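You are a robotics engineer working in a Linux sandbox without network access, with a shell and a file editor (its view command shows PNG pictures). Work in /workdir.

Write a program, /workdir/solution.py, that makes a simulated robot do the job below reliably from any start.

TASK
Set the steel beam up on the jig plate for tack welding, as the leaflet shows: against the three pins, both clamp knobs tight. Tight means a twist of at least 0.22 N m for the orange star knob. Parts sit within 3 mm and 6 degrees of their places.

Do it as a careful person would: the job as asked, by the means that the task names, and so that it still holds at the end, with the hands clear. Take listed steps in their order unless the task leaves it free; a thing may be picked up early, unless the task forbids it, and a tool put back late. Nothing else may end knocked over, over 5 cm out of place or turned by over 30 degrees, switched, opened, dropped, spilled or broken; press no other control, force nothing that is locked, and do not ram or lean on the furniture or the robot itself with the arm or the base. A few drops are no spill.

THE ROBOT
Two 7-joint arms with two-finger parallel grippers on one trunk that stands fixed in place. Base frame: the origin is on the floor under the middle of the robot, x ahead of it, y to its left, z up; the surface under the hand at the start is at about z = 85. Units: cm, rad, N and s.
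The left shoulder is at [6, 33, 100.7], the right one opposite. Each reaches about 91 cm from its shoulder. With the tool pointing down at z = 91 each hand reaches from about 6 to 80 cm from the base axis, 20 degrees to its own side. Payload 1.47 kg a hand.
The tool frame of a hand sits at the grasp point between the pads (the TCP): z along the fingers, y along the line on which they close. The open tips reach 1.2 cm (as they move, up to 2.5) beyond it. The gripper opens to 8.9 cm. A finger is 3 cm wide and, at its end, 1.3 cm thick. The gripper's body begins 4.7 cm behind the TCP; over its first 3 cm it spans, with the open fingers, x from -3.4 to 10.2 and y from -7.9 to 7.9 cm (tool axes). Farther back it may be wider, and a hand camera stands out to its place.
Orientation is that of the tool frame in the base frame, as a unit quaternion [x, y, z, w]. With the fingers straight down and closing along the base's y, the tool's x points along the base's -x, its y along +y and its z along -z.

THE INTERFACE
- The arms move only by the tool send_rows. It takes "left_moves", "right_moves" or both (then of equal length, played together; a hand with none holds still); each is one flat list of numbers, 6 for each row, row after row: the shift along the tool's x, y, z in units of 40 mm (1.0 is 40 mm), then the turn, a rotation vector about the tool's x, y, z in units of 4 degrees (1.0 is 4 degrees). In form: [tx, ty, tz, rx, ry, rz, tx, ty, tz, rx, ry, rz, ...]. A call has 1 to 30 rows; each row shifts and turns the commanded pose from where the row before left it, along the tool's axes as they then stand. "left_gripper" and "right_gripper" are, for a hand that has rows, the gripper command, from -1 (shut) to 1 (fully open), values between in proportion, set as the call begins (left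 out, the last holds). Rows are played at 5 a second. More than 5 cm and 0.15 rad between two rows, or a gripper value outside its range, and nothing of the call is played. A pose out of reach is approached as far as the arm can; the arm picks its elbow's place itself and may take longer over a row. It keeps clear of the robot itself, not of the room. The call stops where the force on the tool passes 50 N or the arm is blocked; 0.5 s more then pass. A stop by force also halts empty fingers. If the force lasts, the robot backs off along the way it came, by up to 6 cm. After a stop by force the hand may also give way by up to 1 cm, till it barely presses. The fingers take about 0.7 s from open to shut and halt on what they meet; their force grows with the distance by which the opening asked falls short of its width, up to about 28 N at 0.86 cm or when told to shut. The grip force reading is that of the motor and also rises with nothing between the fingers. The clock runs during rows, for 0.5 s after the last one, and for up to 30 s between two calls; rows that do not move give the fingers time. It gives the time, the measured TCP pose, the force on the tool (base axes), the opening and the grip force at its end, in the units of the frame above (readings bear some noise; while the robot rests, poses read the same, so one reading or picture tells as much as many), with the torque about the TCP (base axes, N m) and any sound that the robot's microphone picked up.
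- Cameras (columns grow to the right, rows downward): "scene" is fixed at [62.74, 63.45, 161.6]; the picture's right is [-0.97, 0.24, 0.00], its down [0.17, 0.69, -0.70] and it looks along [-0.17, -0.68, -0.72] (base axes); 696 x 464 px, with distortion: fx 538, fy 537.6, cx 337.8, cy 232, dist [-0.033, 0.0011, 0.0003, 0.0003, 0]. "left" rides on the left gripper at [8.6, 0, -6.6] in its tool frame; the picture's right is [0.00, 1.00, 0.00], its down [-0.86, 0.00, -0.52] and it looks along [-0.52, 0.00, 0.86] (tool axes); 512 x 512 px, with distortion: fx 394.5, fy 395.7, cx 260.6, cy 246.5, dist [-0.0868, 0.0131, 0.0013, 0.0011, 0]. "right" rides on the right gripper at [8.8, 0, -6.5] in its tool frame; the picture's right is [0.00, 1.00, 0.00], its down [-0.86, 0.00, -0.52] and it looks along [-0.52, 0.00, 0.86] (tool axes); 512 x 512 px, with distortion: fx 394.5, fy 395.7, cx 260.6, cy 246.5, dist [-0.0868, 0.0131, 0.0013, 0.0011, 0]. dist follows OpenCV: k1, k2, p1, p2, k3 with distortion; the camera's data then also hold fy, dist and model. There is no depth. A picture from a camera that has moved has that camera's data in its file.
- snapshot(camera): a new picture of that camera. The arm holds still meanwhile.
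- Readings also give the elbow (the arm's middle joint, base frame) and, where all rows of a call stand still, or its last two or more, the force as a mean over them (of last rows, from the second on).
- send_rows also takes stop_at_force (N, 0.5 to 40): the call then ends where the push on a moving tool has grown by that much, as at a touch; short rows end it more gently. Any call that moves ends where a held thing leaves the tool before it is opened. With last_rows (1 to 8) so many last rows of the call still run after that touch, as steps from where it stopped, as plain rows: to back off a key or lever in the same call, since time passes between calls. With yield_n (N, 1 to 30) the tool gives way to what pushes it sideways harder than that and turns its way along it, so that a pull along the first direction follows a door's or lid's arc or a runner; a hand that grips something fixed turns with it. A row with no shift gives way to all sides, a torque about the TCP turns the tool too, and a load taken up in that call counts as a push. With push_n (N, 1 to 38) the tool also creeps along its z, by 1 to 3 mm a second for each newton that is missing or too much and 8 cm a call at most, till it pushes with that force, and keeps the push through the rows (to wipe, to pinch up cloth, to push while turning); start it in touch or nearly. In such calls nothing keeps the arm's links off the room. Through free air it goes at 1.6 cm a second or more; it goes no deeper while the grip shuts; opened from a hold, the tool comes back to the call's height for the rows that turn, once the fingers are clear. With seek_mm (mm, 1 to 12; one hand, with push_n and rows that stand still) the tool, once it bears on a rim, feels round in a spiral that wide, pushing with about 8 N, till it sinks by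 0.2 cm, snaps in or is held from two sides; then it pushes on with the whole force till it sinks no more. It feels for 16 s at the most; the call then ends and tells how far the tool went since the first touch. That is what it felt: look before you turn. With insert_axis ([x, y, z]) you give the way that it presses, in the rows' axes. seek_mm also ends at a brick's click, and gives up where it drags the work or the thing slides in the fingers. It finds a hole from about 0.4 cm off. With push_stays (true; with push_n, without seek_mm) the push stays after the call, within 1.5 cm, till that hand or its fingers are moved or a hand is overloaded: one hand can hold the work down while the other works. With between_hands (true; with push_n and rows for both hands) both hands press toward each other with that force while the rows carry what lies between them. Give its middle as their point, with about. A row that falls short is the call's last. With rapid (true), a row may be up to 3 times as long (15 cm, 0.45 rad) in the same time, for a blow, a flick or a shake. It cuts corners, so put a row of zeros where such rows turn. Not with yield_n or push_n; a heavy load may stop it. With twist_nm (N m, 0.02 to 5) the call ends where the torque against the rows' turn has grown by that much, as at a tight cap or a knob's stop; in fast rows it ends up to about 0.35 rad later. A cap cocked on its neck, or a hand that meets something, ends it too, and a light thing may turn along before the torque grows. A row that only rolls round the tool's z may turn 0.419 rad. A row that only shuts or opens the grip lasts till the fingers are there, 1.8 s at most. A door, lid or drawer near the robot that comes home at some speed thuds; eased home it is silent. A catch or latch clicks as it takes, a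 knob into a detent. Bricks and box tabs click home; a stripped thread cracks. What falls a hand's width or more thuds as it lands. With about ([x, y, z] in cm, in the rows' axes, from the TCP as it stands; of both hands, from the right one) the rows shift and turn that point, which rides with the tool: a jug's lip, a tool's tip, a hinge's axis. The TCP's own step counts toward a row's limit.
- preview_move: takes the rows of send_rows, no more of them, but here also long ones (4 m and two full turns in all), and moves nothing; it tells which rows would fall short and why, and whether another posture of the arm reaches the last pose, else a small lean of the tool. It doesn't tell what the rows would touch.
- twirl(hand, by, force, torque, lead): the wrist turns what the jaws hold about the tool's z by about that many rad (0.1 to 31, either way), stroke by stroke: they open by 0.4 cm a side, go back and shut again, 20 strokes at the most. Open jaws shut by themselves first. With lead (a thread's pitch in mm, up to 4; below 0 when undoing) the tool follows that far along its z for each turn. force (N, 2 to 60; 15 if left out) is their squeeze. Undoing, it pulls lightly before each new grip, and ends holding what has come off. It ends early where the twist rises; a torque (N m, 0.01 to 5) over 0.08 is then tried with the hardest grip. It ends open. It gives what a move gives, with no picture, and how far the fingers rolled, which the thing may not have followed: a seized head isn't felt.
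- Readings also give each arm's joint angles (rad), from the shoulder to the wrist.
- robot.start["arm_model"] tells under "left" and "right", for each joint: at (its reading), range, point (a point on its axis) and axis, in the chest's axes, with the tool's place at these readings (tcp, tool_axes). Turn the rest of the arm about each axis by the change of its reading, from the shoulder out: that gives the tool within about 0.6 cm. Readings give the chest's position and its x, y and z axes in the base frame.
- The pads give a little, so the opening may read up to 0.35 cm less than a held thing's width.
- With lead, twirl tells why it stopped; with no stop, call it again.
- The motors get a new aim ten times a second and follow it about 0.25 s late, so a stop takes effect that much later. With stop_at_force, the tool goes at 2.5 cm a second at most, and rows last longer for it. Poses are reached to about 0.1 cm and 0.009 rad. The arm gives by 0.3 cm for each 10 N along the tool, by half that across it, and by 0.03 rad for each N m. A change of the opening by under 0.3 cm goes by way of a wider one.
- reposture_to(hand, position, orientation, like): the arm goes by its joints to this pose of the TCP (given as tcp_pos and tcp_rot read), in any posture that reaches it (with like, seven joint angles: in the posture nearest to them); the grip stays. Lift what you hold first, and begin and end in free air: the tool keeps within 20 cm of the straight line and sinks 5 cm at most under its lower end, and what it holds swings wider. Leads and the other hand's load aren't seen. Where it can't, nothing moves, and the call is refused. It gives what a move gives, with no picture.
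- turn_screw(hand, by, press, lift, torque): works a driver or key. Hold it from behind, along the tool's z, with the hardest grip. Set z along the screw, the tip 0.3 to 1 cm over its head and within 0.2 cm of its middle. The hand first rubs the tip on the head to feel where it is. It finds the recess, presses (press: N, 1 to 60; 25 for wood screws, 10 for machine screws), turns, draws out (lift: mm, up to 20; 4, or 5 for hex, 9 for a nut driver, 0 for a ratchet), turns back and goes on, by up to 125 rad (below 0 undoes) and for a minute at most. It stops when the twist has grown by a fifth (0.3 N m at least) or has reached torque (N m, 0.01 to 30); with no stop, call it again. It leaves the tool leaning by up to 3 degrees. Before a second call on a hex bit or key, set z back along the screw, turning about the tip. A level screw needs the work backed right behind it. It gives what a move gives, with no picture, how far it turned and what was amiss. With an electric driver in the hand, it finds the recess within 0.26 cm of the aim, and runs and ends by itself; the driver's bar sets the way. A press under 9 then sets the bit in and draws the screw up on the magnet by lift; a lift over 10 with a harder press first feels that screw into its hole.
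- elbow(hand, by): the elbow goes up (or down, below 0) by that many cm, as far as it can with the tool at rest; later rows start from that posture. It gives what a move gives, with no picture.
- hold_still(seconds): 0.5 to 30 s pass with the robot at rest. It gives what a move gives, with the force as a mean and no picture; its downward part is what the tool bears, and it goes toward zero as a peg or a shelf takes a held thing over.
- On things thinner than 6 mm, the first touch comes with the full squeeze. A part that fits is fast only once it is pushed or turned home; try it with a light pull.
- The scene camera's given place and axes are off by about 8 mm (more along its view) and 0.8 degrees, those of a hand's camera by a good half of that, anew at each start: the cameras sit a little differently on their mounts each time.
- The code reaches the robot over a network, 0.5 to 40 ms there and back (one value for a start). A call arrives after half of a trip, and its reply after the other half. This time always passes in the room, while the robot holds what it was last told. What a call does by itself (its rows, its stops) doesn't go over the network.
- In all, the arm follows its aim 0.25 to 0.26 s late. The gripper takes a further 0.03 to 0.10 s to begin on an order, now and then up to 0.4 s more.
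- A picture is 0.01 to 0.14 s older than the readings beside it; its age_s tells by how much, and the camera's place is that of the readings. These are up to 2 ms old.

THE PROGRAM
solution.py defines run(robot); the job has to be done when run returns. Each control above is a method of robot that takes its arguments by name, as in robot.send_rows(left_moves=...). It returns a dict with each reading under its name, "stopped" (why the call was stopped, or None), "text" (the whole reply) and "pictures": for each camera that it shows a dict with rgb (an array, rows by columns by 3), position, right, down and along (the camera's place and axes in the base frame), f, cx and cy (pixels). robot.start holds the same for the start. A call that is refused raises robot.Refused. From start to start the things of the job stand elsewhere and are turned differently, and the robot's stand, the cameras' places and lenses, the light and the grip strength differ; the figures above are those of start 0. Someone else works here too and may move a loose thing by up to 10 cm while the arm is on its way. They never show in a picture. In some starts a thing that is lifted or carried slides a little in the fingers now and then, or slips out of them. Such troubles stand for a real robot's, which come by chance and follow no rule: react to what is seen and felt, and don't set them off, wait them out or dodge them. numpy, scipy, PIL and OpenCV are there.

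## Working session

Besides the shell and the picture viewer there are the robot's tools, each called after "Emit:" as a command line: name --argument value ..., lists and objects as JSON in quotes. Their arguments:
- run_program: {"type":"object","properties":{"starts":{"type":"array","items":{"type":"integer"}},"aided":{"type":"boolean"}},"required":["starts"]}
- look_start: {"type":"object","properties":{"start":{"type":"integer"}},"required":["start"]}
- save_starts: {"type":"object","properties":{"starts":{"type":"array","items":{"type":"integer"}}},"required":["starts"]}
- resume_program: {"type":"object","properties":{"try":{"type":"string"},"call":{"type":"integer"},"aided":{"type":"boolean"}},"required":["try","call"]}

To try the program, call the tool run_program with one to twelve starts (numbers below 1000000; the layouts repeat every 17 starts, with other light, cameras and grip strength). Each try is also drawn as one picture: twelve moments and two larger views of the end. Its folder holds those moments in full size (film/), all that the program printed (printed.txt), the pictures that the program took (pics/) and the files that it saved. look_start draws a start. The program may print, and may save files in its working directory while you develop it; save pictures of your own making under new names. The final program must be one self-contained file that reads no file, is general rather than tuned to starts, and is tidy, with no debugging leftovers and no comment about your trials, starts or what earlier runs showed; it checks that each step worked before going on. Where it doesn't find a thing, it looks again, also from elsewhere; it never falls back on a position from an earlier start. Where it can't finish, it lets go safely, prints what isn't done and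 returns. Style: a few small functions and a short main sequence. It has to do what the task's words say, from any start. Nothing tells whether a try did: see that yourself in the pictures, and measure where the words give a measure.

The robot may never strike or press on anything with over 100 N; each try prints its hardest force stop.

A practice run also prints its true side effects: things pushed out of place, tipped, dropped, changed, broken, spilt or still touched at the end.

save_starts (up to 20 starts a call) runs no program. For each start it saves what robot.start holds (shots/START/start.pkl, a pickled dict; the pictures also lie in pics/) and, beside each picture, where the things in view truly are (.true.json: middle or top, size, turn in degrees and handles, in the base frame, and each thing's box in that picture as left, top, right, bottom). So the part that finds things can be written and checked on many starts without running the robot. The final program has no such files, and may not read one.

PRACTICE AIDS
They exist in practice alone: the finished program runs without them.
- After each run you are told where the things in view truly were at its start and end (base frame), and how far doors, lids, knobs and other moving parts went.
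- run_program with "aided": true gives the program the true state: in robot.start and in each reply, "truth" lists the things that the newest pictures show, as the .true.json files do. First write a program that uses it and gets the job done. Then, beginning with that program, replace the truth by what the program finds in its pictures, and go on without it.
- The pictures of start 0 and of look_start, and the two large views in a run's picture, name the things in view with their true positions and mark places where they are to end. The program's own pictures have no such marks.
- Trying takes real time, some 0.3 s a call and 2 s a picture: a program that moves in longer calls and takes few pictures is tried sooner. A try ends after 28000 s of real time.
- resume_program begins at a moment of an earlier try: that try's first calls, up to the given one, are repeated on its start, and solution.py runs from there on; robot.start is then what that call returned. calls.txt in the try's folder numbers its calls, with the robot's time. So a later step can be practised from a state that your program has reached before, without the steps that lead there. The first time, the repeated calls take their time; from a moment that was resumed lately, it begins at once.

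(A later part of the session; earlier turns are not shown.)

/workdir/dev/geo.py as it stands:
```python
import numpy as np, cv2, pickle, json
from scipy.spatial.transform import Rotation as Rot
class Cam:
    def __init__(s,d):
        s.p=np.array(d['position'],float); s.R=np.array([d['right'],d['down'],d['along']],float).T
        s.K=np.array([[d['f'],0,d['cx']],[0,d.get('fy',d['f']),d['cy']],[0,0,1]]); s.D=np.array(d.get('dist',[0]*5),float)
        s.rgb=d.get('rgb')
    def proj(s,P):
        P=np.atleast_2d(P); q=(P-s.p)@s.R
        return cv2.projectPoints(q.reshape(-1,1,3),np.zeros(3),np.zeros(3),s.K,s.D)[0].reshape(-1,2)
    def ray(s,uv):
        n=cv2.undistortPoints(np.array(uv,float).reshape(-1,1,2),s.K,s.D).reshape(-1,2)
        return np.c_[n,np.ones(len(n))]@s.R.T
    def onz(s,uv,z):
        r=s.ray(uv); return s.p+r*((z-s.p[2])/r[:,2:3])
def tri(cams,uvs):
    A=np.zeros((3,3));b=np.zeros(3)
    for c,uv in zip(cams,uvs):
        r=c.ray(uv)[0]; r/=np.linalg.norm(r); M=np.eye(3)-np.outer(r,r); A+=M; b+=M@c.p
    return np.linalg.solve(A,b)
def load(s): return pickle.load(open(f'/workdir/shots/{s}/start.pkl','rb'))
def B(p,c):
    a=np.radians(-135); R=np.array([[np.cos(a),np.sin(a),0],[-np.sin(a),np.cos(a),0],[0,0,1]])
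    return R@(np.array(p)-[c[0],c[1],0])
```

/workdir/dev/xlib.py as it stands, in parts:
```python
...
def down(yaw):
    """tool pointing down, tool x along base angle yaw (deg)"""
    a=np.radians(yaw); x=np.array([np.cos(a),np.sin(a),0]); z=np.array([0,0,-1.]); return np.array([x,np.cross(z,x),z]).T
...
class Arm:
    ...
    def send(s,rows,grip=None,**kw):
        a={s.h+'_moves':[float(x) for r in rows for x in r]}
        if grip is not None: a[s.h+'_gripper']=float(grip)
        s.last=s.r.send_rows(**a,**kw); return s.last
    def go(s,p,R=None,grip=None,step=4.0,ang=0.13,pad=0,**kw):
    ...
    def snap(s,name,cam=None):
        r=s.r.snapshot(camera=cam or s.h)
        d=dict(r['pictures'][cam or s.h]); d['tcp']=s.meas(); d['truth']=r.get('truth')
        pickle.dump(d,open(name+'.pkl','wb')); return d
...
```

View /workdir/pics/a.png

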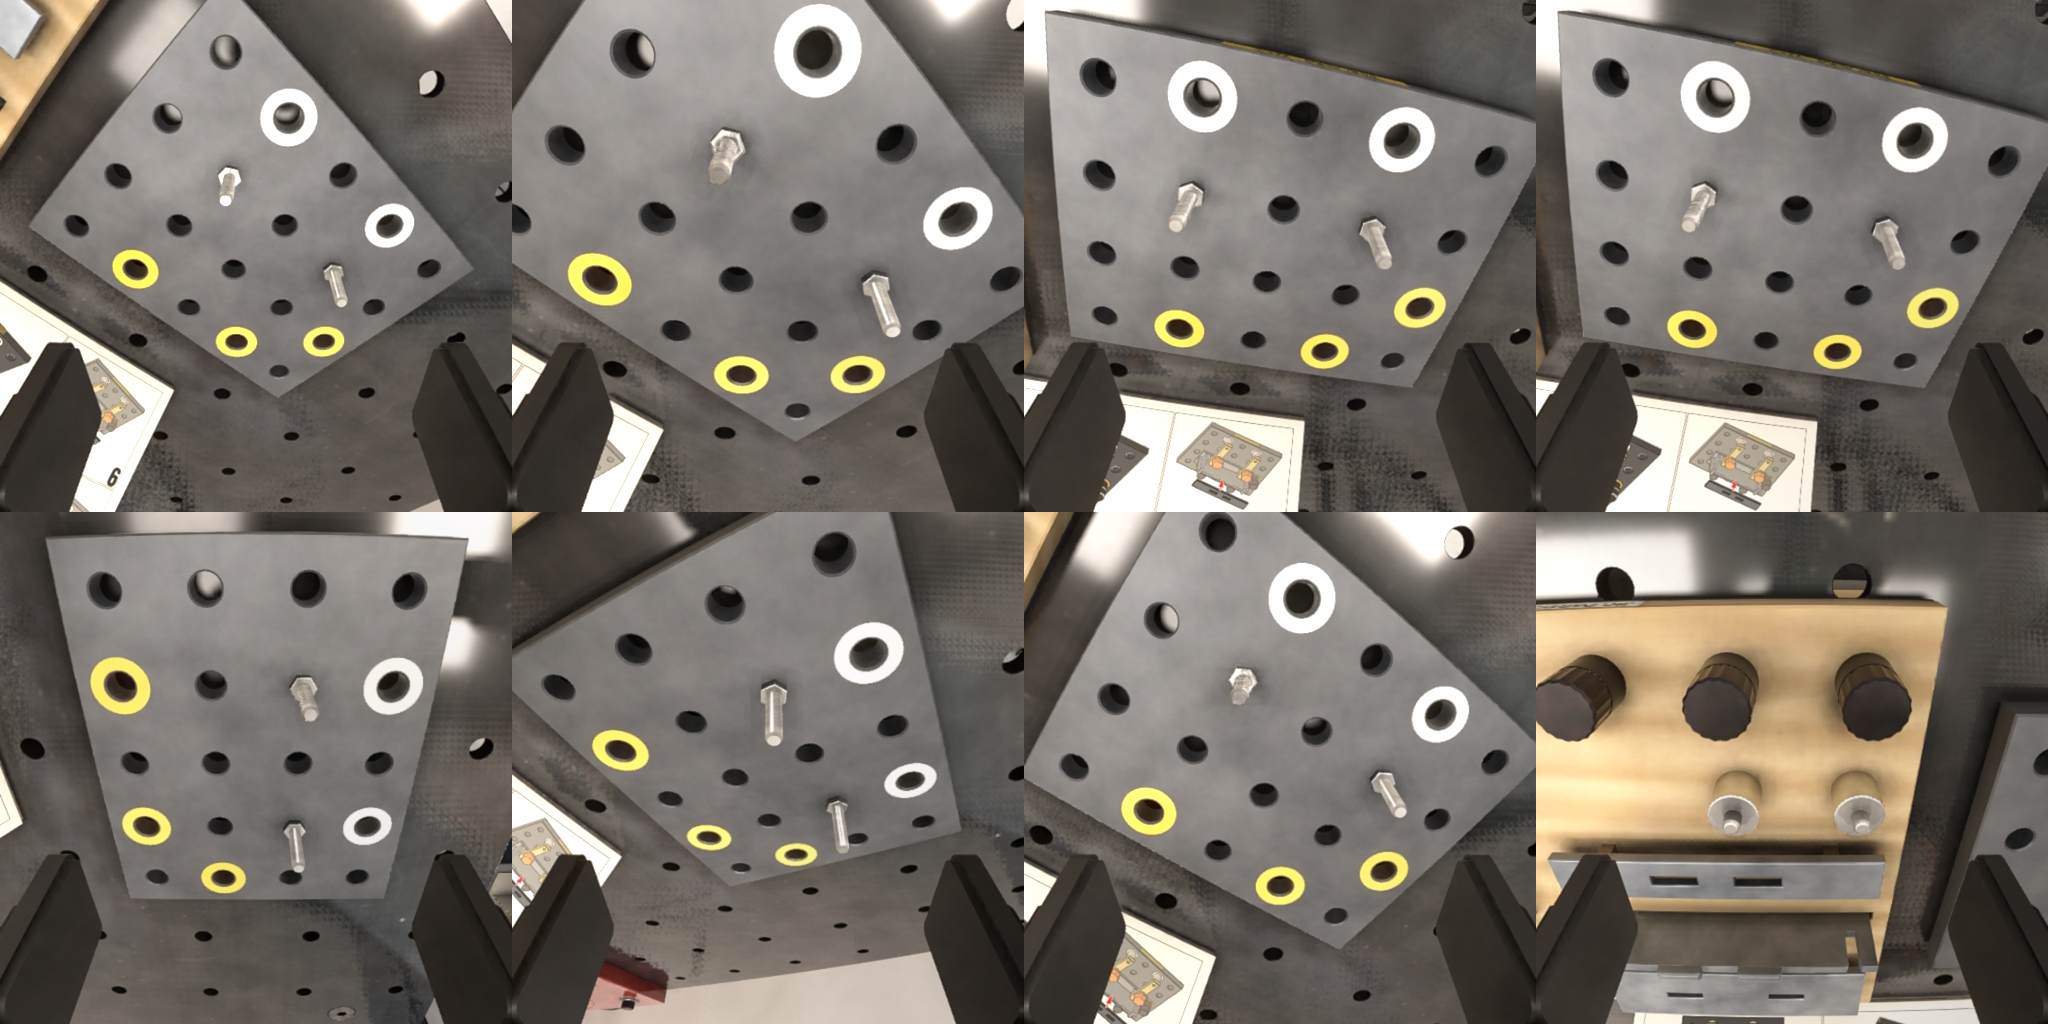

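View /workdir/pics/b.png

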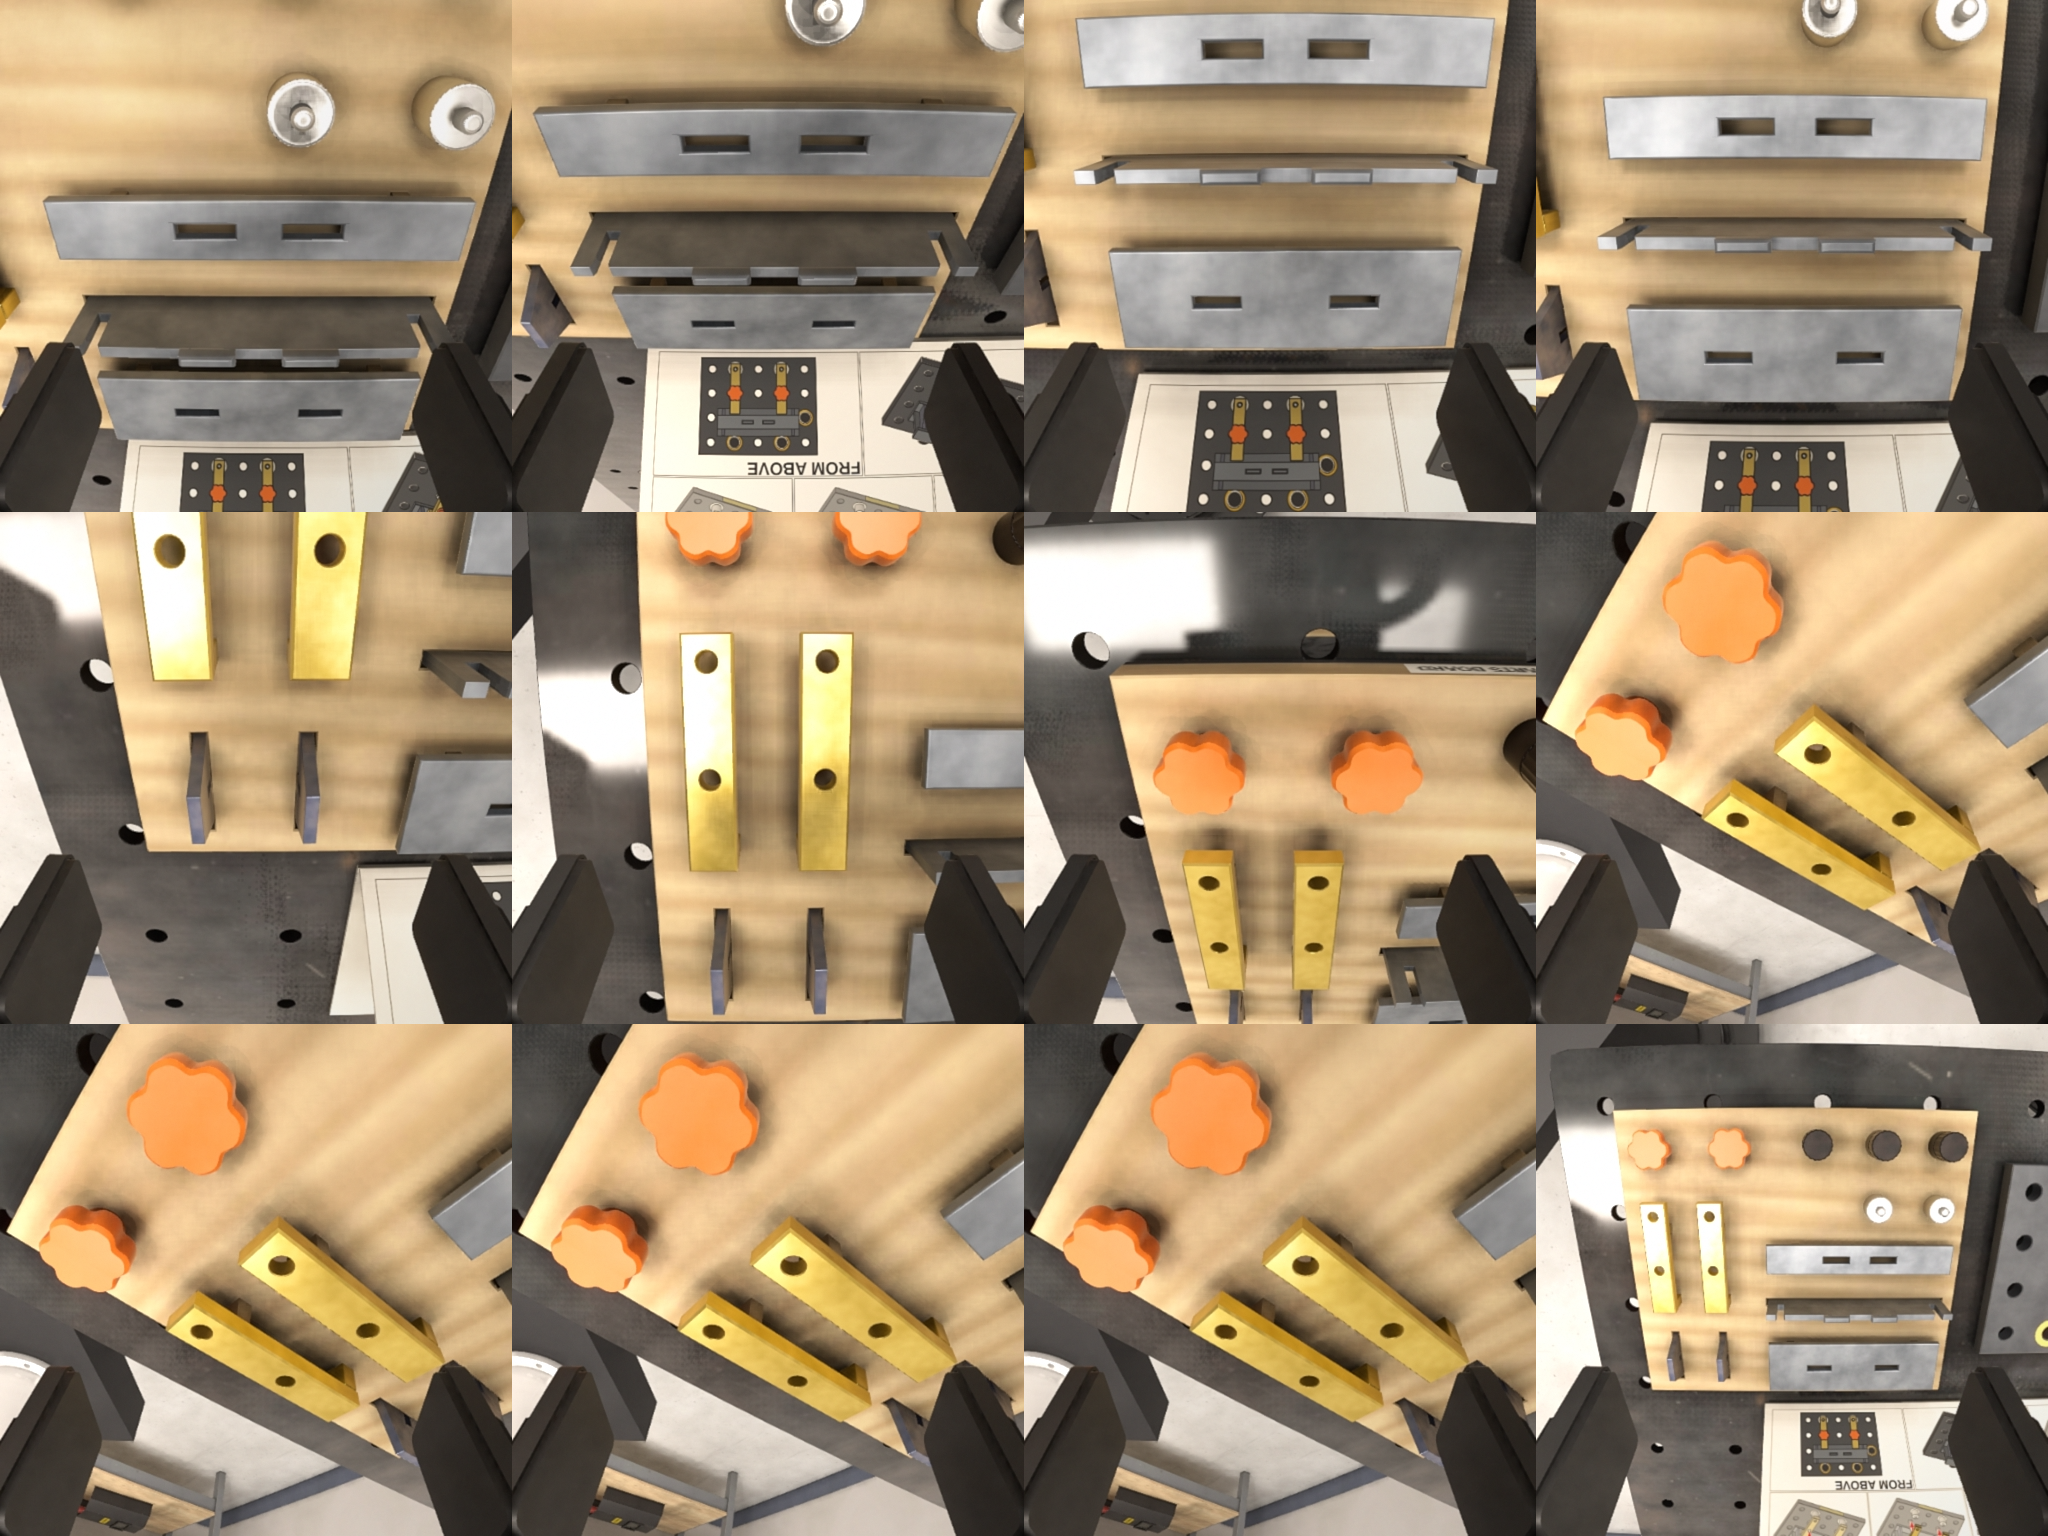

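```bash
cd /workdir/dev; cat > x3.py <<'E'
def show(r,tag=''):
    print(tag,r['time_s'],r['left_tcp_pos'],r['left_tcp_rot'],'F',r['left_force'],'T',r['left_wrist_torque'],'w',r['left_gripper_width'],r['left_gripper_force'],r['stopped'])
def run(robot):
    L=Arm(robot,'left'); R=Arm(robot,'right')
    Z=[[0]*6]
    # settle and fine steps
    L.go([62,36,95],down(200))
    show(L.send(Z*3)); show(L.send(Z*3))
    for i in range(6):
        L.go(L.p+[0.04,0,0])
    for i in range(6):
        L.go(L.p+[0,-0.04,0])
    for i in range(4):
        L.go(L.p+[0,0,-0.04])
    # fingertip depth on the plate
    c=np.array([77.8,21.2,0]); bx=np.array([-1,-1,0])/2**.5; by=np.array([1,-1,0])/2**.5; bz=np.array([0,0,1.])
    W=lambda x,y,z: c+bx*x+by*y+bz*z
    L.go(W(10,-5,94),down(135))
    for g in [-1,-.8,-.5,-.2,.2,.6]:
        L.go(W(10,-5,90),grip=g,pad=3); L.snap(f'g{g}')
        r=L.go(W(10,-5,87),step=0.15,stop_at_force=3); show(r,'touch')
    L.go(W(10,-5,94),grip=-.3)
    L.go(W(5,-2.5,94),down(200))
    L.go(W(5,-2.5,89.9),step=1)
    show(L.send(Z*5,grip=-1),'shut')
    for i in range(4):
        show(L.go(L.p+[0,0,0.15],pad=2),'lift')
    L.go(L.p+[0,0,-0.6])
    for i in range(8):
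        show(L.go(L.p-by*1.3,step=0.3),'drag')
    show(L.send(Z*5,grip=-.3),'open')
    L.go(L.p+[0,0,6]); L.snap('end')
E
cat xlib.py x3.py > ../solution.py
```

```text
(no output)
```

Emit:
run_program --starts '[2]'

```text
start 2: the program ran to its end; ended at 68 s after 58 calls; force stops 0; side effects: none; picture: runs/005_start2/film.png
truly, at the start (base frame, cm): jig plate middle [77.8, 21.2, 87.8], turned -135.0 degrees; black locating pin middle [55.9, 15.6, 87.8], turned -135.0 degrees; black locating pin middle [51.9, 11.6, 87.8], turned -135.0 degrees; black locating pin middle [47.9, 7.6, 87.8], turned -135.0 degrees; wide flange middle [66.5, -4.9, 88.2], turned -135.0 degrees; notched web middle [61.7, -0.1, 88.2], turned -135.0 degrees; blued gusset middle [56.6, -14.1, 87.6], turned -45.0 degrees; blued gusset middle [53.0, -17.7, 87.6], turned -45.0 degrees; narrow flange middle [58.2, 3.3, 88.2], turned -135.0 degrees; silver heel post middle [59.7, 11.7, 87.7], turned -135.0 degrees; gold clamp strap middle [48.5, -6.0, 88.2], turned -135.0 degrees; silver heel post middle [55.8, 7.7, 87.7], turned -135.0 degrees; gold clamp strap middle [44.9, -9.6, 88.2], turned -135.0 degrees; orange star knob middle [44.5, 4.1, 88.3], turned -135.0 degrees; orange star knob middle [38.2, -2.5, 88.3], turned -135.0 degrees; jig parts board middle [54.8, -1.8, 86.7], turned -135.0 degrees
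truly, at the end (base frame, cm): jig plate middle [73.0, 25.1, 87.8], turned -151.0 degrees; black locating pin middle [55.9, 15.6, 87.8], turned -135.0 degrees; black locating pin middle [51.9, 11.6, 87.8], turned -135.0 degrees; black locating pin middle [47.9, 7.6, 87.8], turned -135.0 degrees; wide flange middle [66.5, -4.9, 88.2], turned -135.0 degrees; notched web middle [61.7, -0.1, 88.2], turned -135.0 degrees; blued gusset middle [56.6, -14.1, 87.6], turned -45.0 degrees; blued gusset middle [53.0, -17.7, 87.6], turned -45.0 degrees; narrow flange middle [58.2, 3.3, 88.2], turned -135.0 degrees; silver heel post middle [59.7, 11.7, 87.7], turned -135.0 degrees; gold clamp strap middle [48.5, -6.0, 88.2], turned -135.0 degrees; silver heel post middle [55.8, 7.7, 87.7], turned -135.0 degrees; gold clamp strap middle [44.9, -9.6, 88.2], turned -135.0 degrees; orange star knob middle [44.5, 4.1, 88.3], turned -135.0 degrees; orange star knob middle [38.2, -2.5, 88.3], turned -135.0 degrees; jig parts board middle [54.8, -1.8, 86.7], turned -135.0 degrees
me_s: 60.9
left_tcp_pos: [68.27, 22.21, 90.34]
left_tcp_rot: [-0.161, 0.987, -0.008, 0.007]
left_force: [19.3, -25.7, 0.3]
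left_wrist_torque: [0.16, 0.03, -0.28]
left_gripper_width: 0.76
left_gripper_force: 26.9
left_joint angles: [-0.567, 1.504, 1.883, 1.312, -1.587, 1.868, -2.066]
left_elbow: [33.37, 44.51, 104.34]
right_tcp_pos: [38.29, -8.57, 118.93]
right_tcp_rot: [0.0, 1.0, 0.0, 0.0]
right_force: [0.0, -0.6, -0.3]
right_wrist_torque: [0.0, 0.01, -0.03]
right_gripper_width: 8.9
right_gripper_force: 0.0
right_joint angles: [0.702, -0.166, -0.042, 1.574, -0.009, 1.733, -2.484]
right_elbow
drag 60.9 [68.27, 22.21, 90.34] [-0.161, 0.987, -0.008, 0.007] F [19.3, -25.7, 0.3] T [0.16, 0.03, -0.28] w 0.76 26.9 None
left t 62.4 go [67.35 23.13 90.34] err [-0.03 -0.16  0.02] [-0.002  0.002  0.006] F [21.2, -26.7, -0.5] w 0.75 stop None pics []
drag 62.4 [67.32, 22.97, 90.36] [-0.158, 0.987, -0.007, 0.006] F [21.2, -26.7, -0.5] T [0.1, 0.01, -0.4] w 0.75 26.5 None
left t 63.9 go [66.43 24.05 90.34] err [-0.12 -0.16  0.06] [-0.002  0.002  0.01 ] F [20.1, -26.9, -0.2] w 0.75 stop None pics []
drag 63.9 [66.31, 23.89, 90.4] [-0.156, 0.988, -0.007, 0.006] F [20.1, -26.9, -0.2] T [0.05, -0.11, -0.46] w 0.75 26.7 None
left t 65.5 go [65.51 24.97 90.34] err [-0.15  1.77 -0.35] [-0.016  0.011 -0.031] F [-0.4, -1.1, 0.4] w 0.0 stop stopped in row 5 (left hand): the held thing left the tool; the commanded pose is now the measured one pics []
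time_s: 65.5
left_tcp_pos: [65.36, 26.74, 89.99]
left_tcp_rot: [-0.176, 0.984, -0.001, 0.0]
left_force: [-0.4, -1.1, 0.4]
left_wrist_torque: [0.12, -0.02, -0.02]
left_gripper_width: 0.0
left_gripper_force: 21.2
left_joint angles: [-0.73, 1.539, 1.904, 1.485, -1.566, 1.904, -2.026]
left_elbow: [31.04, 48.67, 103.31]
right_tcp_pos: [38.24, -8.49, 118.96]
right_tcp_rot: [0.0, 1.0, 0.0, 0.0]
right_force: [-0.2, 0.0, -1.3]
right_wrist_torque: [-0.01, 0.04, -0.03]
right_gripper_width: 8.9
right_gripper_force: 0.1
right_joint angles: [0.702, -0.166, -0.042, 1.576, -0.009, 1.733, -2.484]
right_elbow: 
drag 65.5 [65.36, 26.74, 89.99] [-0.176, 0.984, -0.001, 0.0] F [-0.4, -1.1, 0.4] T [0.12, -0.02, -0.02] w 0.0 21.2 stopped in row 5 (left hand): the held thing left the tool; the commanded pose is now the measured one
open 67.5 [65.27, 27.32, 89.98] [-0.179, 0.984, 0.0, 0.0] F [-6.7, 7.3, 1.2] T [-0.04, -0.06, 0.02] w 2.93 0.0 None
left t 68.4 go [65.36 26.74 95.99] err [ 0.33 -0.02 -0.17] [0. 0. 0.] F [-0.4, -0.6, 0.5] w 3.09 stop None pics []
```

```bash
cd /workdir/dev; grep -E "^(left t |touch|lift|drag|shut|open| )" ../runs/005_start2/printed.txt | cut -c1-170
```

```text
left t 2.8 go [62. 36. 95.] err [ 0.11 -0.4  -0.31] [0.002 0.002 0.001] F [0.4, -0.9, -1.0] w 8.87 stop None pics []
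 3.9 [62.15, 35.58, 94.73] [-0.173, 0.985, -0.001, 0.0] F [-0.2, -0.3, -0.4] T [0.01, 0.02, -0.02] w 8.87 0.1 None
 5.0 [62.15, 35.58, 94.73] [-0.173, 0.985, -0.001, 0.0] F [-1.8, -0.7, -1.4] T [0.0, 0.0, -0.04] w 8.87 0.1 None
left t 5.7 go [62.15 35.6  94.69] err [-0.07  0.13  0.17] [ 0.002 -0.002  0.   ] F [0.3, 0.0, -0.2] w 8.87 stop None pics []
left t 6.4 go [62.19 35.6  94.69] err [-0.09  0.18  0.16] [ 0.    -0.002  0.   ] F [-0.6, 0.3, -0.2] w 8.87 stop None pics []
left t 7.1 go [62.23 35.6  94.69] err [-0.11  0.22  0.27] [ 0.    -0.002  0.   ] F [-0.3, 1.3, -0.2] w 8.87 stop None pics []
left t 7.8 go [62.27 35.6  94.69] err [-0.13  0.29  0.26] [ 0.    -0.002  0.   ] F [-0.1, -0.1, -0.3] w 8.87 stop None pics []
left t 8.5 go [62.31 35.6  94.69] err [-0.14  0.37  0.26] [ 0.    -0.002  0.   ] F [0.6, -0.7, 0.3] w 8.87 stop None pics []
left t 9.2 go [62.35 35.6  94.69] err [-0.08  0.35  0.24] [ 0.    -0.002  0.   ] F [-0.1, -1.0, -0.6] w 8.87 stop None pics []
left t 10.0 go [62.35 35.56 94.69] err [-0.08  0.4   0.26] [ 0.    -0.002  0.   ] F [0.6, -1.1, 0.1] w 8.87 stop None pics []
left t 10.7 go [62.35 35.52 94.69] err [0.02 0.4  0.26] [ 0.    -0.002  0.   ] F [0.4, 0.6, -0.4] w 8.87 stop None pics []
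left t 11.4 go [62.35 35.48 94.69] err [0.1  0.42 0.26] [ 0.    -0.002  0.   ] F [0.4, 0.5, -0.6] w 8.87 stop None pics []
left t 12.1 go [62.45 35.86 94.95] err [-0.09  0.02 -0.02] [ 0.    -0.    -0.002] F [-0.6, 0.4, 0.0] w 8.87 stop None pics []
left t 12.8 go [62.45 35.82 94.95] err [-0.09 -0.09  0.01] [0. 0. 0.] F [-0.9, -0.4, -0.2] w 8.87 stop None pics []
left t 13.5 go [62.45 35.78 94.95] err [-0.09 -0.03  0.01] [0. 0. 0.] F [-0.9, 0.6, 0.7] w 8.87 stop None pics []
left t 14.2 go [62.45 35.78 94.91] err [-0.09 -0.03  0.05] [0. 0. 0.] F [0.3, -0.4, 0.0] w 8.87 stop None pics []
left t 14.9 go [62.45 35.78 94.87] err [-0.09 -0.03  0.09] [0. 0. 0.] F [0.0, 0.6, 0.3] w 8.87 stop None pics []
left t 15.7 go [62.45 35.78 94.83] err [-0.09 -0.03  0.02] [0. 0. 0.] F [0.9, 0.0, 0.1] w 8.87 stop None pics []
left t 16.4 go [62.45 35.78 94.79] err [-0.09 -0.03  0.07] [0. 0. 0.] F [0.0, 0.1, 0.1] w 8.87 stop None pics []
left t 19.6 go [67.19 17.66 94.  ] err [-0.24  0.88 -0.08] [ 0.     0.    -0.063] F [-0.2, -0.4, 0.0] w 8.87 stop None pics []
left t 21.9 go [67.19 17.66 90.  ] err [-0.08 -0.    0.  ] [ 0.001  0.002 -0.003] F [0.2, -0.3, -0.1] w 0.01 stop None pics []
left t 24.1 go [67.19 17.66 87.  ] err [-0.15  0.16  2.34] [ 0.001  0.002 -0.001] F [0.2, -0.9, 0.2] w 0.01 stop stopped in row 8 (left hand): the force on the tool chang
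touch 24.1 [67.04, 17.82, 89.34] [0.353, 0.936, 0.0, -0.001] F [0.2, -0.9, 0.2] T [0.0, 0.02, -0.01] w 0.01 21.0 stopped in row 8 (left hand): the force on the tool chang
left t 25.4 go [67.19 17.66 90.  ] err [-0.06 -0.08 -0.01] [0. 0. 0.] F [0.7, -0.3, 0.3] w 0.78 stop None pics []
left t 27.1 go [67.19 17.66 87.  ] err [-0.08  0.03  2.39] [0. 0. 0.] F [0.6, 0.4, 0.1] w 0.78 stop stopped in row 6 (left hand): the force on the tool changed by as much
touch 27.1 [67.11, 17.69, 89.39] [0.353, 0.936, 0.0, -0.001] F [0.6, 0.4, 0.1] T [-0.03, 0.0, 0.0] w 0.78 0.0 stopped in row 6 (left hand): the force on the tool changed 
left t 28.4 go [67.19 17.66 90.  ] err [ 0.02 -0.1  -0.01] [0. 0. 0.] F [0.4, -0.4, -0.1] w 2.19 stop None pics []
left t 30.3 go [67.19 17.66 87.  ] err [ 0.03 -0.07  2.44] [0. 0. 0.] F [0.2, -0.9, 0.2] w 2.19 stop stopped in row 7 (left hand): the force on the tool changed by as muc
touch 30.3 [67.22, 17.59, 89.44] [0.353, 0.936, 0.0, -0.001] F [0.2, -0.9, 0.2] T [-0.01, -0.03, 0.0] w 2.19 0.0 stopped in row 7 (left hand): the force on the tool chang
left t 31.6 go [67.19 17.66 90.  ] err [ 0.04  0.04 -0.04] [0. 0. 0.] F [-0.7, 0.2, 0.0] w 3.6 stop None pics []
left t 33.6 go [67.19 17.66 87.  ] err [-0.07  0.09  2.34] [0. 0. 0.] F [0.5, -0.2, -0.4] w 3.6 stop stopped in row 7 (left hand): the force on the tool changed by as muc
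touch 33.6 [67.12, 17.75, 89.34] [0.353, 0.936, 0.0, -0.001] F [0.5, -0.2, -0.4] T [0.01, 0.01, 0.0] w 3.6 0.0 stopped in row 7 (left hand): the force on the tool changed
left t 34.9 go [67.19 17.66 90.  ] err [0.06 0.12 0.02] [0. 0. 0.] F [1.1, 1.3, 0.0] w 5.29 stop None pics []
left t 37.3 go [67.19 17.66 87.  ] err [ 0.15 -0.1   2.15] [-0.003 -0.001 -0.   ] F [0.5, 0.8, -0.3] w 5.29 stop stopped in row 9 (left hand): the force on the tool chang
touch 37.3 [67.34, 17.56, 89.15] [0.353, 0.936, 0.001, 0.0] F [0.5, 0.8, -0.3] T [0.01, -0.03, 0.02] w 5.29 0.4 stopped in row 9 (left hand): the force on the tool change
left t 38.6 go [67.19 17.66 90.  ] err [0.04 0.01 0.01] [0. 0. 0.] F [-0.1, -0.7, 0.7] w 7.07 stop None pics []
left t 41.5 go [67.19 17.66 87.  ] err [-0.09  0.12  1.73] [-0.002  0.001 -0.002] F [0.1, 0.1, 1.0] w 7.12 stop stopped in row 12 (left hand): the force on the tool chang
touch 41.5 [67.1, 17.78, 88.73] [0.352, 0.936, 0.002, 0.0] F [0.1, 0.1, 1.0] T [0.04, 0.01, 0.03] w 7.12 0.3 stopped in row 12 (left hand): the force on the tool changed 
left t 42.4 go [67.19 17.66 94.  ] err [ 0.2   0.17 -0.2 ] [ 0.002 -0.001 -0.   ] F [-0.1, -0.2, 0.2] w 3.09 stop None pics []
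left t 44.7 go [72.5  19.43 94.  ] err [ 0.06 -0.07 -0.15] [ 0.001  0.004 -0.005] F [-0.3, -0.6, 0.8] w 3.09 stop None pics []
left t 46.2 go [72.5  19.43 89.9 ] err [-0.04 -0.11 -0.09] [ 0.002  0.002 -0.001] F [-0.4, -0.4, -0.2] w 3.09 stop None pics []
shut 48.1 [72.46, 19.44, 89.94] [-0.175, 0.985, 0.0, -0.001] F [-2.1, 1.4, 3.4] T [0.14, 0.09, -0.01] w 0.76 27.4 None
left t 49.3 go [72.5  19.43 90.05] err [-0.04  0.01 -0.11] [-0.     0.002 -0.003] F [0.8, 3.4, 0.9] w 0.76 stop None pics []
lift 49.3 [72.46, 19.44, 89.94] [-0.175, 0.985, 0.0, -0.001] F [0.8, 3.4, 0.9] T [0.01, 0.0, -0.03] w 0.76 26.5 None
left t 50.4 go [72.5  19.43 90.2 ] err [-0.04  0.01 -0.26] [-0.     0.002 -0.003] F [0.3, 0.7, -5.9] w 0.76 stop None pics []
lift 50.4 [72.46, 19.44, 89.94] [-0.175, 0.985, 0.0, -0.001] F [0.3, 0.7, -5.9] T [0.06, 0.0, 0.05] w 0.76 26.8 None
left t 51.5 go [72.5  19.43 90.35] err [-0.04  0.01 -0.41] [-0.001  0.004 -0.003] F [-0.2, -0.6, -8.4] w 0.76 stop None pics []
lift 51.5 [72.46, 19.44, 89.94] [-0.175, 0.985, 0.0, -0.002] F [-0.2, -0.6, -8.4] T [-0.04, 0.01, 0.01] w 0.76 27.2 None
left t 52.6 go [72.5  19.43 90.5 ] err [-0.03  0.02 -0.56] [-0.001  0.008 -0.001] F [-5.3, 0.6, -11.3] w 0.76 stop None pics []
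lift 52.6 [72.47, 19.45, 89.94] [-0.174, 0.985, 0.0, -0.004] F [-5.3, 0.6, -11.3] T [0.0, 0.06, 0.03] w 0.76 26.8 None
left t 53.3 go [72.47 19.45 89.34] err [-0.01 -0.01  0.6 ] [ 0.003 -0.006 -0.002] F [-1.7, 1.9, -0.7] w 0.76 stop None pics []
left t 54.8 go [71.54 20.36 89.94] err [ 0.81 -0.89  0.02] [ 0.014 -0.02   0.008] F [27.3, -16.2, 0.9] w 0.76 stop None pics []
drag 54.8 [72.35, 19.47, 89.96] [-0.171, 0.985, -0.006, 0.01] F [27.3, -16.2, 0.9] T [0.06, -0.28, 0.03] w 0.76 26.9 None
left t 56.3 go [71.43 20.39 89.96] err [-0.32 -0.48  0.14] [-0.001  0.006  0.008] F [23.3, -20.9, -0.5] w 0.76 stop None pics []
drag 56.3 [71.11, 19.91, 90.1] [-0.167, 0.986, -0.006, 0.007] F [23.3, -20.9, -0.5] T [0.05, -0.2, -0.1] w 0.76 26.6 None
left t 57.8 go [70.19 20.83 90.1 ] err [-0.09 -0.18  0.11] [0.002 0.002 0.006] F [22.4, -23.1, -3.8] w 0.76 stop None pics []
drag 57.8 [70.1, 20.65, 90.21] [-0.164, 0.986, -0.007, 0.006] F [22.4, -23.1, -3.8] T [0.04, -0.11, -0.2] w 0.76 27.1 None
left t 59.4 go [69.27 21.75 90.1 ] err [-0.12 -0.26  0.19] [0.004 0.001 0.01 ] F [19.6, -24.2, -1.7] w 0.76 stop None pics []
drag 59.4 [69.15, 21.49, 90.29] [-0.162, 0.987, -0.008, 0.007] F [19.6, -24.2, -1.7] T [0.09, -0.14, -0.21] w 0.76 26.5 None
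left t 60.9 go [68.35 22.67 90.1 ] err [-0.08 -0.46  0.24] [0.004 0.001 0.012] F [19.3, -25.7, 0.3] w 0.76 stop None pics []
drag 60.9 [68.27, 22.21, 90.34] [-0.161, 0.987, -0.008, 0.007] F [19.3, -25.7, 0.3] T [0.16, 0.03, -0.28] w 0.76 26.9 None
left t 62.4 go [67.35 23.13 90.34] err [-0.03 -0.16  0.02] [-0.002  0.002  0.006] F [21.2, -26.7, -0.5] w 0.75 stop None pics []
drag 62.4 [67.32, 22.97, 90.36] [-0.158, 0.987, -0.007, 0.006] F [21.2, -26.7, -0.5] T [0.1, 0.01, -0.4] w 0.75 26.5 None
left t 63.9 go [66.43 24.05 90.34] err [-0.12 -0.16  0.06] [-0.002  0.002  0.01 ] F [20.1, -26.9, -0.2] w 0.75 stop None pics []
drag 63.9 [66.31, 23.89, 90.4] [-0.156, 0.988, -0.007, 0.006] F [20.1, -26.9, -0.2] T [0.05, -0.11, -0.46] w 0.75 26.7 None
left t 65.5 go [65.51 24.97 90.34] err [-0.15  1.77 -0.35] [-0.016  0.011 -0.031] F [-0.4, -1.1, 0.4] w 0.0 stop stopped in row 5 (left hand): the held thing left the too
drag 65.5 [65.36, 26.74, 89.99] [-0.176, 0.984, -0.001, 0.0] F [-0.4, -1.1, 0.4] T [0.12, -0.02, -0.02] w 0.0 21.2 stopped in row 5 (left hand): the held thing left the t
open 67.5 [65.27, 27.32, 89.98] [-0.179, 0.984, 0.0, 0.0] F [-6.7, 7.3, 1.2] T [-0.04, -0.06, 0.02] w 2.93 0.0 None
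left t 68.4 go [65.36 26.74 95.99] err [ 0.33 -0.02 -0.17] [0. 0. 0.] F [-0.4, -0.6, 0.5] w 3.09 stop None pics []
```

View /workdir/runs/005_start2/film.png

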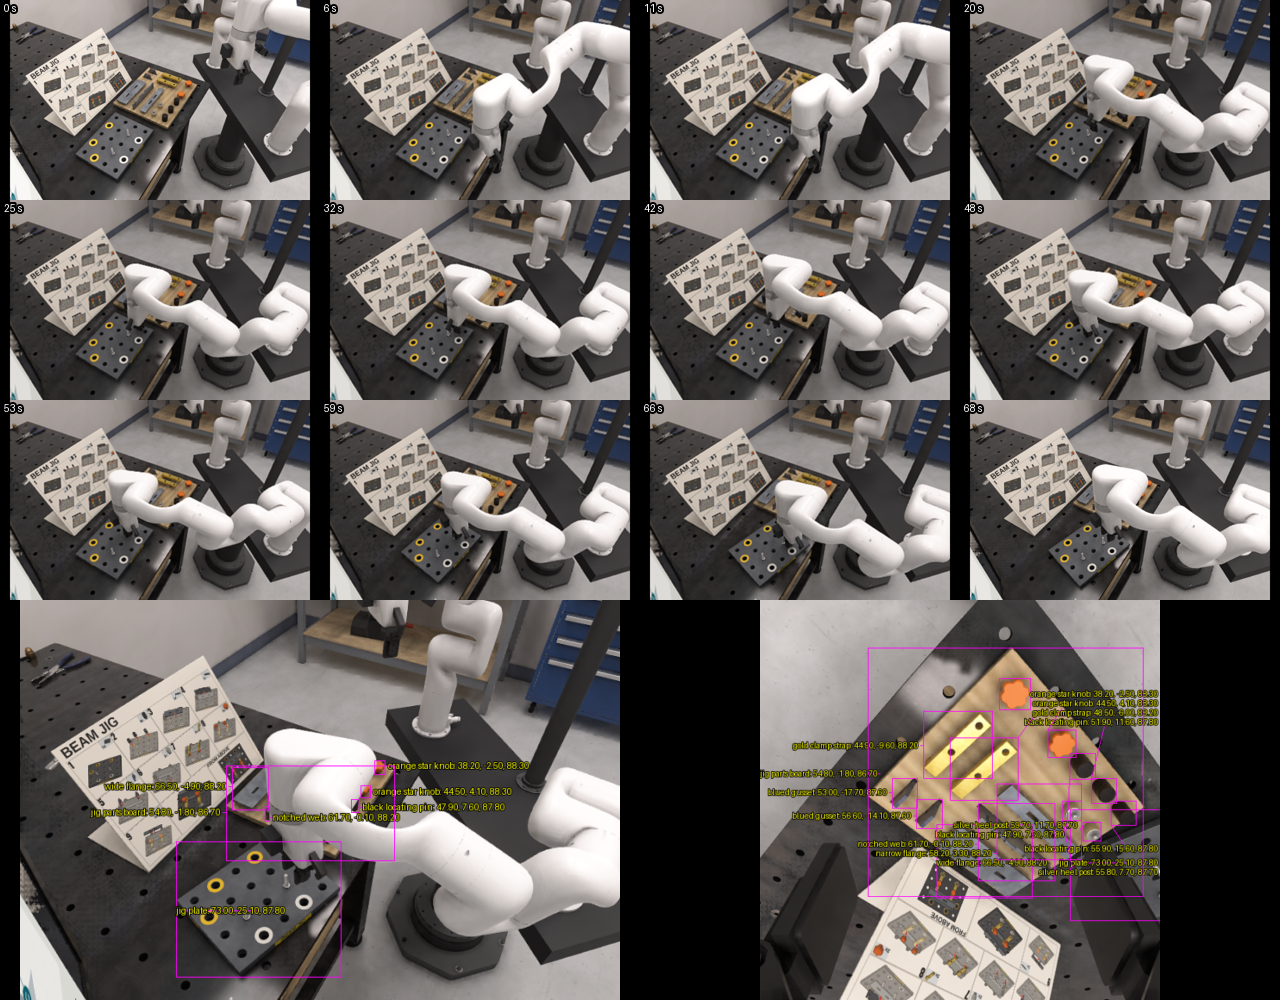

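```bash
cd /workdir/dev; cat > cal0.py <<'E'
from geo import *
from scipy.optimize import least_squares
from scipy.ndimage import map_coordinates
V=[Cam(pickle.load(open(f'../runs/004_start15/v{k}.pkl','rb'))) for k in range(20)]
def adj(c,d):
    import copy
    c=copy.copy(c); U,_,Vt=np.linalg.svd(c.R); R=U@Vt; c.p=c.p+R@d[:3]; c.R=R@Rot.from_rotvec(d[3:6]).as_matrix(); return c
def PL(x,P):
    a=x[3]; return P@np.array([[np.cos(a),np.sin(a),0],[-np.sin(a),np.cos(a),0],[0,0,1]])+x[:3]
rings=[(-5,7.5),(5,7.5),(-10,2.5),(-5,-7.5),(5,-7.5)]
holes=[(x,y) for x in(-10,-5,0,5,10) for y in(-7.5,-2.5,2.5,7.5) if (x,y) not in rings+[(5,-2.5),(-5,-2.5)]]
t=np.linspace(0,2*np.pi,24,endpoint=False); C=np.c_[np.cos(t),np.sin(t),0*t]
def pts(x):
    return np.vstack([C*x[10]+[a,b,0] for a,b in rings]+[C*x[11]+[a,b,0] for a,b in holes])
T=np.tile(np.c_[-np.sin(t),np.cos(t),0*t],(18,1))
x=np.array([70.7,21.2,86.6,np.radians(-135),0,0,0,0,0,0,1.6,.85,0,0,0,0.])
G=[cv2.GaussianBlur(v.rgb.astype(np.float32),(0,0),.8) for v in V]
def cam(k,x):
    c=adj(V[k],x[4:10]); c.K=c.K+[[x[12],0,x[13]],[0,x[12],x[14]],[0,0,0]]; c.D=c.D+[x[15],0,0,0,0]; return c
def solve(x,free,rs):
  for r in rs:
    obs=[]
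    for k in [0,1,2,4,5,6]:
        c=cam(k,x); P=pts(x); uv=c.proj(PL(x,P)); tt=c.proj(PL(x,P+T*.01))-uv; tt/=np.linalg.norm(tt,axis=1)[:,None]; n=tt[:,::-1]*[1,-1]
        s=np.arange(-r,r+.01,.25); q=uv[:,None]+n[:,None]*s[None,:,None]
        pr=map_coordinates(G[k].sum(2),[q[...,1],q[...,0]],order=3); g=np.gradient(pr,axis=1)
        sg=np.r_[np.ones(120),-np.ones(13*24)]*np.sign(((uv-np.repeat(uv.reshape(18,24,2).mean(1),24,0))*n).sum(1))
        g=-g*sg[:,None]
        i=g.argmax(1); ok=(uv>5).all(1)&(uv<506).all(1)&(i>0)&(i<len(s)-1)&(g.max(1)>3)
        if r>5: ok[120:]=False
        obs.append((k,ok,n,uv+n*s[i][:,None]))
    def f(y):
        z=x.copy(); z[free]=y
        return np.concatenate([((cam(k,z).proj(PL(z,pts(z)))-m)*n).sum(1)[ok] for k,ok,n,m in obs])
    R=least_squares(f,x[free],loss='cauchy',f_scale=.5,x_scale='jac'); x=x.copy(); x[free]=R.x
    print(r,np.round(x,4),np.median(abs(R.fun)),len(R.fun))
  return x,obs
np.set_printoptions(linewidth=200,suppress=True)
x,obs=solve(x,list(range(11)),[14,10,6])
x,obs=solve(x,list(range(12)),[4,3,3])
x2,obs=solve(x,list(range(16)),[3,3])
np.save('cal15.npy',x); np.save('cal15b.npy',x2)
for xx in (x,x2):
  for k,ok,n,m in obs:
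    e=((cam(k,xx).proj(PL(xx,pts(xx)))-m)*n).sum(1); ok=ok&(abs(e)<2)
    print(k,np.linalg.lstsq(n[ok],e[ok],rcond=None)[0].round(2),end=' ')
  print()
E
python3 cal0.py
```

```text
14 [70.737  21.1921 86.861  -2.3595  0.1141 -0.3425  0.8129 -0.0031  0.0042  0.0019  1.6352  0.85    0.      0.      0.      0.    ] 0.5477725288213908 700
10 [70.7341 21.1914 86.8826 -2.3585  0.0819 -0.2922  0.7834 -0.0015  0.0055  0.0012  1.6582  0.85    0.      0.      0.      0.    ] 0.2004283949856859 719
6 [70.7337 21.1919 86.8813 -2.3583  0.084  -0.2942  0.7859 -0.0015  0.0055  0.001   1.6575  0.85    0.      0.      0.      0.    ] 0.24193455084215054 718
4 [70.7248 21.1894 86.8508 -2.3578  0.0535 -0.2282  0.7485  0.0002  0.0062  0.0002  1.6622  0.8144  0.      0.      0.      0.    ] 0.5395343108172977 2540
3 [70.7268 21.1903 86.9057 -2.3595  0.0568 -0.2368  0.7262 -0.0008  0.0061  0.0021  1.6599  0.8308  0.      0.      0.      0.    ] 0.5173597345798908 2532
3 [70.7278 21.19   86.9055 -2.3589  0.0621 -0.2518  0.7345 -0.0013  0.006   0.0015  1.6595  0.8369  0.      0.      0.      0.    ] 0.4850575149382938 2540
3 [70.7269 21.191  86.8956 -2.3592  0.0578 -0.2615  0.6211 -0.0041  0.0044  0.002   1.6576  0.841   1.7023 -0.708   1.1066  0.0063] 0.4766338925455306 2540
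3 [70.7263 21.1922 86.8927 -2.3596  0.0585 -0.2707  0.6063 -0.0043  0.0043  0.0025  1.6573  0.8426  1.9361 -0.7711  1.0851  0.0074] 0.4855015702474801 2540
0 [0.03 0.52] 1 [-0.08  0.56] 2 [0.14 0.09] 4 [0.25 0.01] 5 [-0.13  0.36] 6 [-0.24 -0.32] 
0 [-0.02  0.56] 1 [-0.1   0.45] 2 [0.05 0.15] 4 [0.24 0.1 ] 5 [-0.1   0.42] 6 [-0.26 -0.23] 
```

```bash
cd /workdir/dev; python3 - <<'E'
import re
s=open('cal0.py').read()
s=s.replace("holes=[(x,y) for x in(-10,-5,0,5,10) for y in(-7.5,-2.5,2.5,7.5) if (x,y) not in rings+[(5,-2.5),(-5,-2.5)]]","holes=rings")
s=s.replace("(18,1)","(10,1)").replace("13*24","5*24").replace("reshape(18,","reshape(10,")
open('cal0.py','w').write(s)
E
python3 cal0.py; python3 -c "
from geo import *
L=lambda k:pickle.load(open(f'../runs/004_start15/v{k}.pkl','rb'))['rgb']
z=lambda a:cv2.resize(a,(500,500),interpolation=cv2.INTER_CUBIC)
a=np.vstack([np.hstack([z(L(1)[0:110,250:360]),z(L(1)[110:220,160:270]),z(L(1)[90:200,330:440])]),np.hstack([z(L(5)[150:250,210:310]),z(L(7)[130:240,130:240]),z(L(7)[240:350,150:260])])])
cv2.imwrite('../pics/a.png',a[...,::-1])
"
```

```text
14 [70.737  21.1921 86.861  -2.3595  0.1141 -0.3425  0.8129 -0.0031  0.0042  0.0019  1.6352  0.85    0.      0.      0.      0.    ] 0.5477725288213908 700
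10 [70.7341 21.1914 86.8826 -2.3585  0.0819 -0.2922  0.7834 -0.0015  0.0055  0.0012  1.6582  0.85    0.      0.      0.      0.    ] 0.2004283949856859 719
6 [70.7337 21.1919 86.8813 -2.3583  0.084  -0.2942  0.7859 -0.0015  0.0055  0.001   1.6575  0.85    0.      0.      0.      0.    ] 0.24193455084215054 718
4 [70.7363 21.1919 86.8817 -2.3587  0.0862 -0.3018  0.7936 -0.0018  0.0053  0.0014  1.657   0.9143  0.      0.      0.      0.    ] 0.2244319917376701 1439
3 [70.7355 21.1922 86.8813 -2.3586  0.085  -0.298   0.7909 -0.0017  0.0054  0.0013  1.6568  0.9143  0.      0.      0.      0.    ] 0.2510678515288384 1439
3 [70.7363 21.1926 86.8824 -2.3587  0.0859 -0.2992  0.7916 -0.0018  0.0054  0.0013  1.6568  0.9144  0.      0.      0.      0.    ] 0.24760792369460852 1439
3 [70.7354 21.191  86.8711 -2.3592  0.0796 -0.2948  0.6631 -0.0059  0.0034  0.002   1.6548  0.9128  1.7872 -0.8686  1.8345  0.0074] 0.239618892289002 1439
3 [70.7357 21.1914 86.8732 -2.3593  0.084  -0.2952  0.6758 -0.0059  0.0035  0.002   1.6551  0.9131  1.6227 -0.7868  1.8016  0.0063] 0.24684649903525863 1437
0 [0.09 0.33] 1 [0.03 0.58] 2 [ 0.12 -0.19] 4 [ 0.18 -0.09] 5 [-0.17 -0.08] 6 [-0.26 -0.36] 
0 [0.08 0.37] 1 [0.02 0.52] 2 [ 0.11 -0.19] 4 [ 0.19 -0.09] 5 [-0.18 -0.08] 6 [-0.26 -0.38] 
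```

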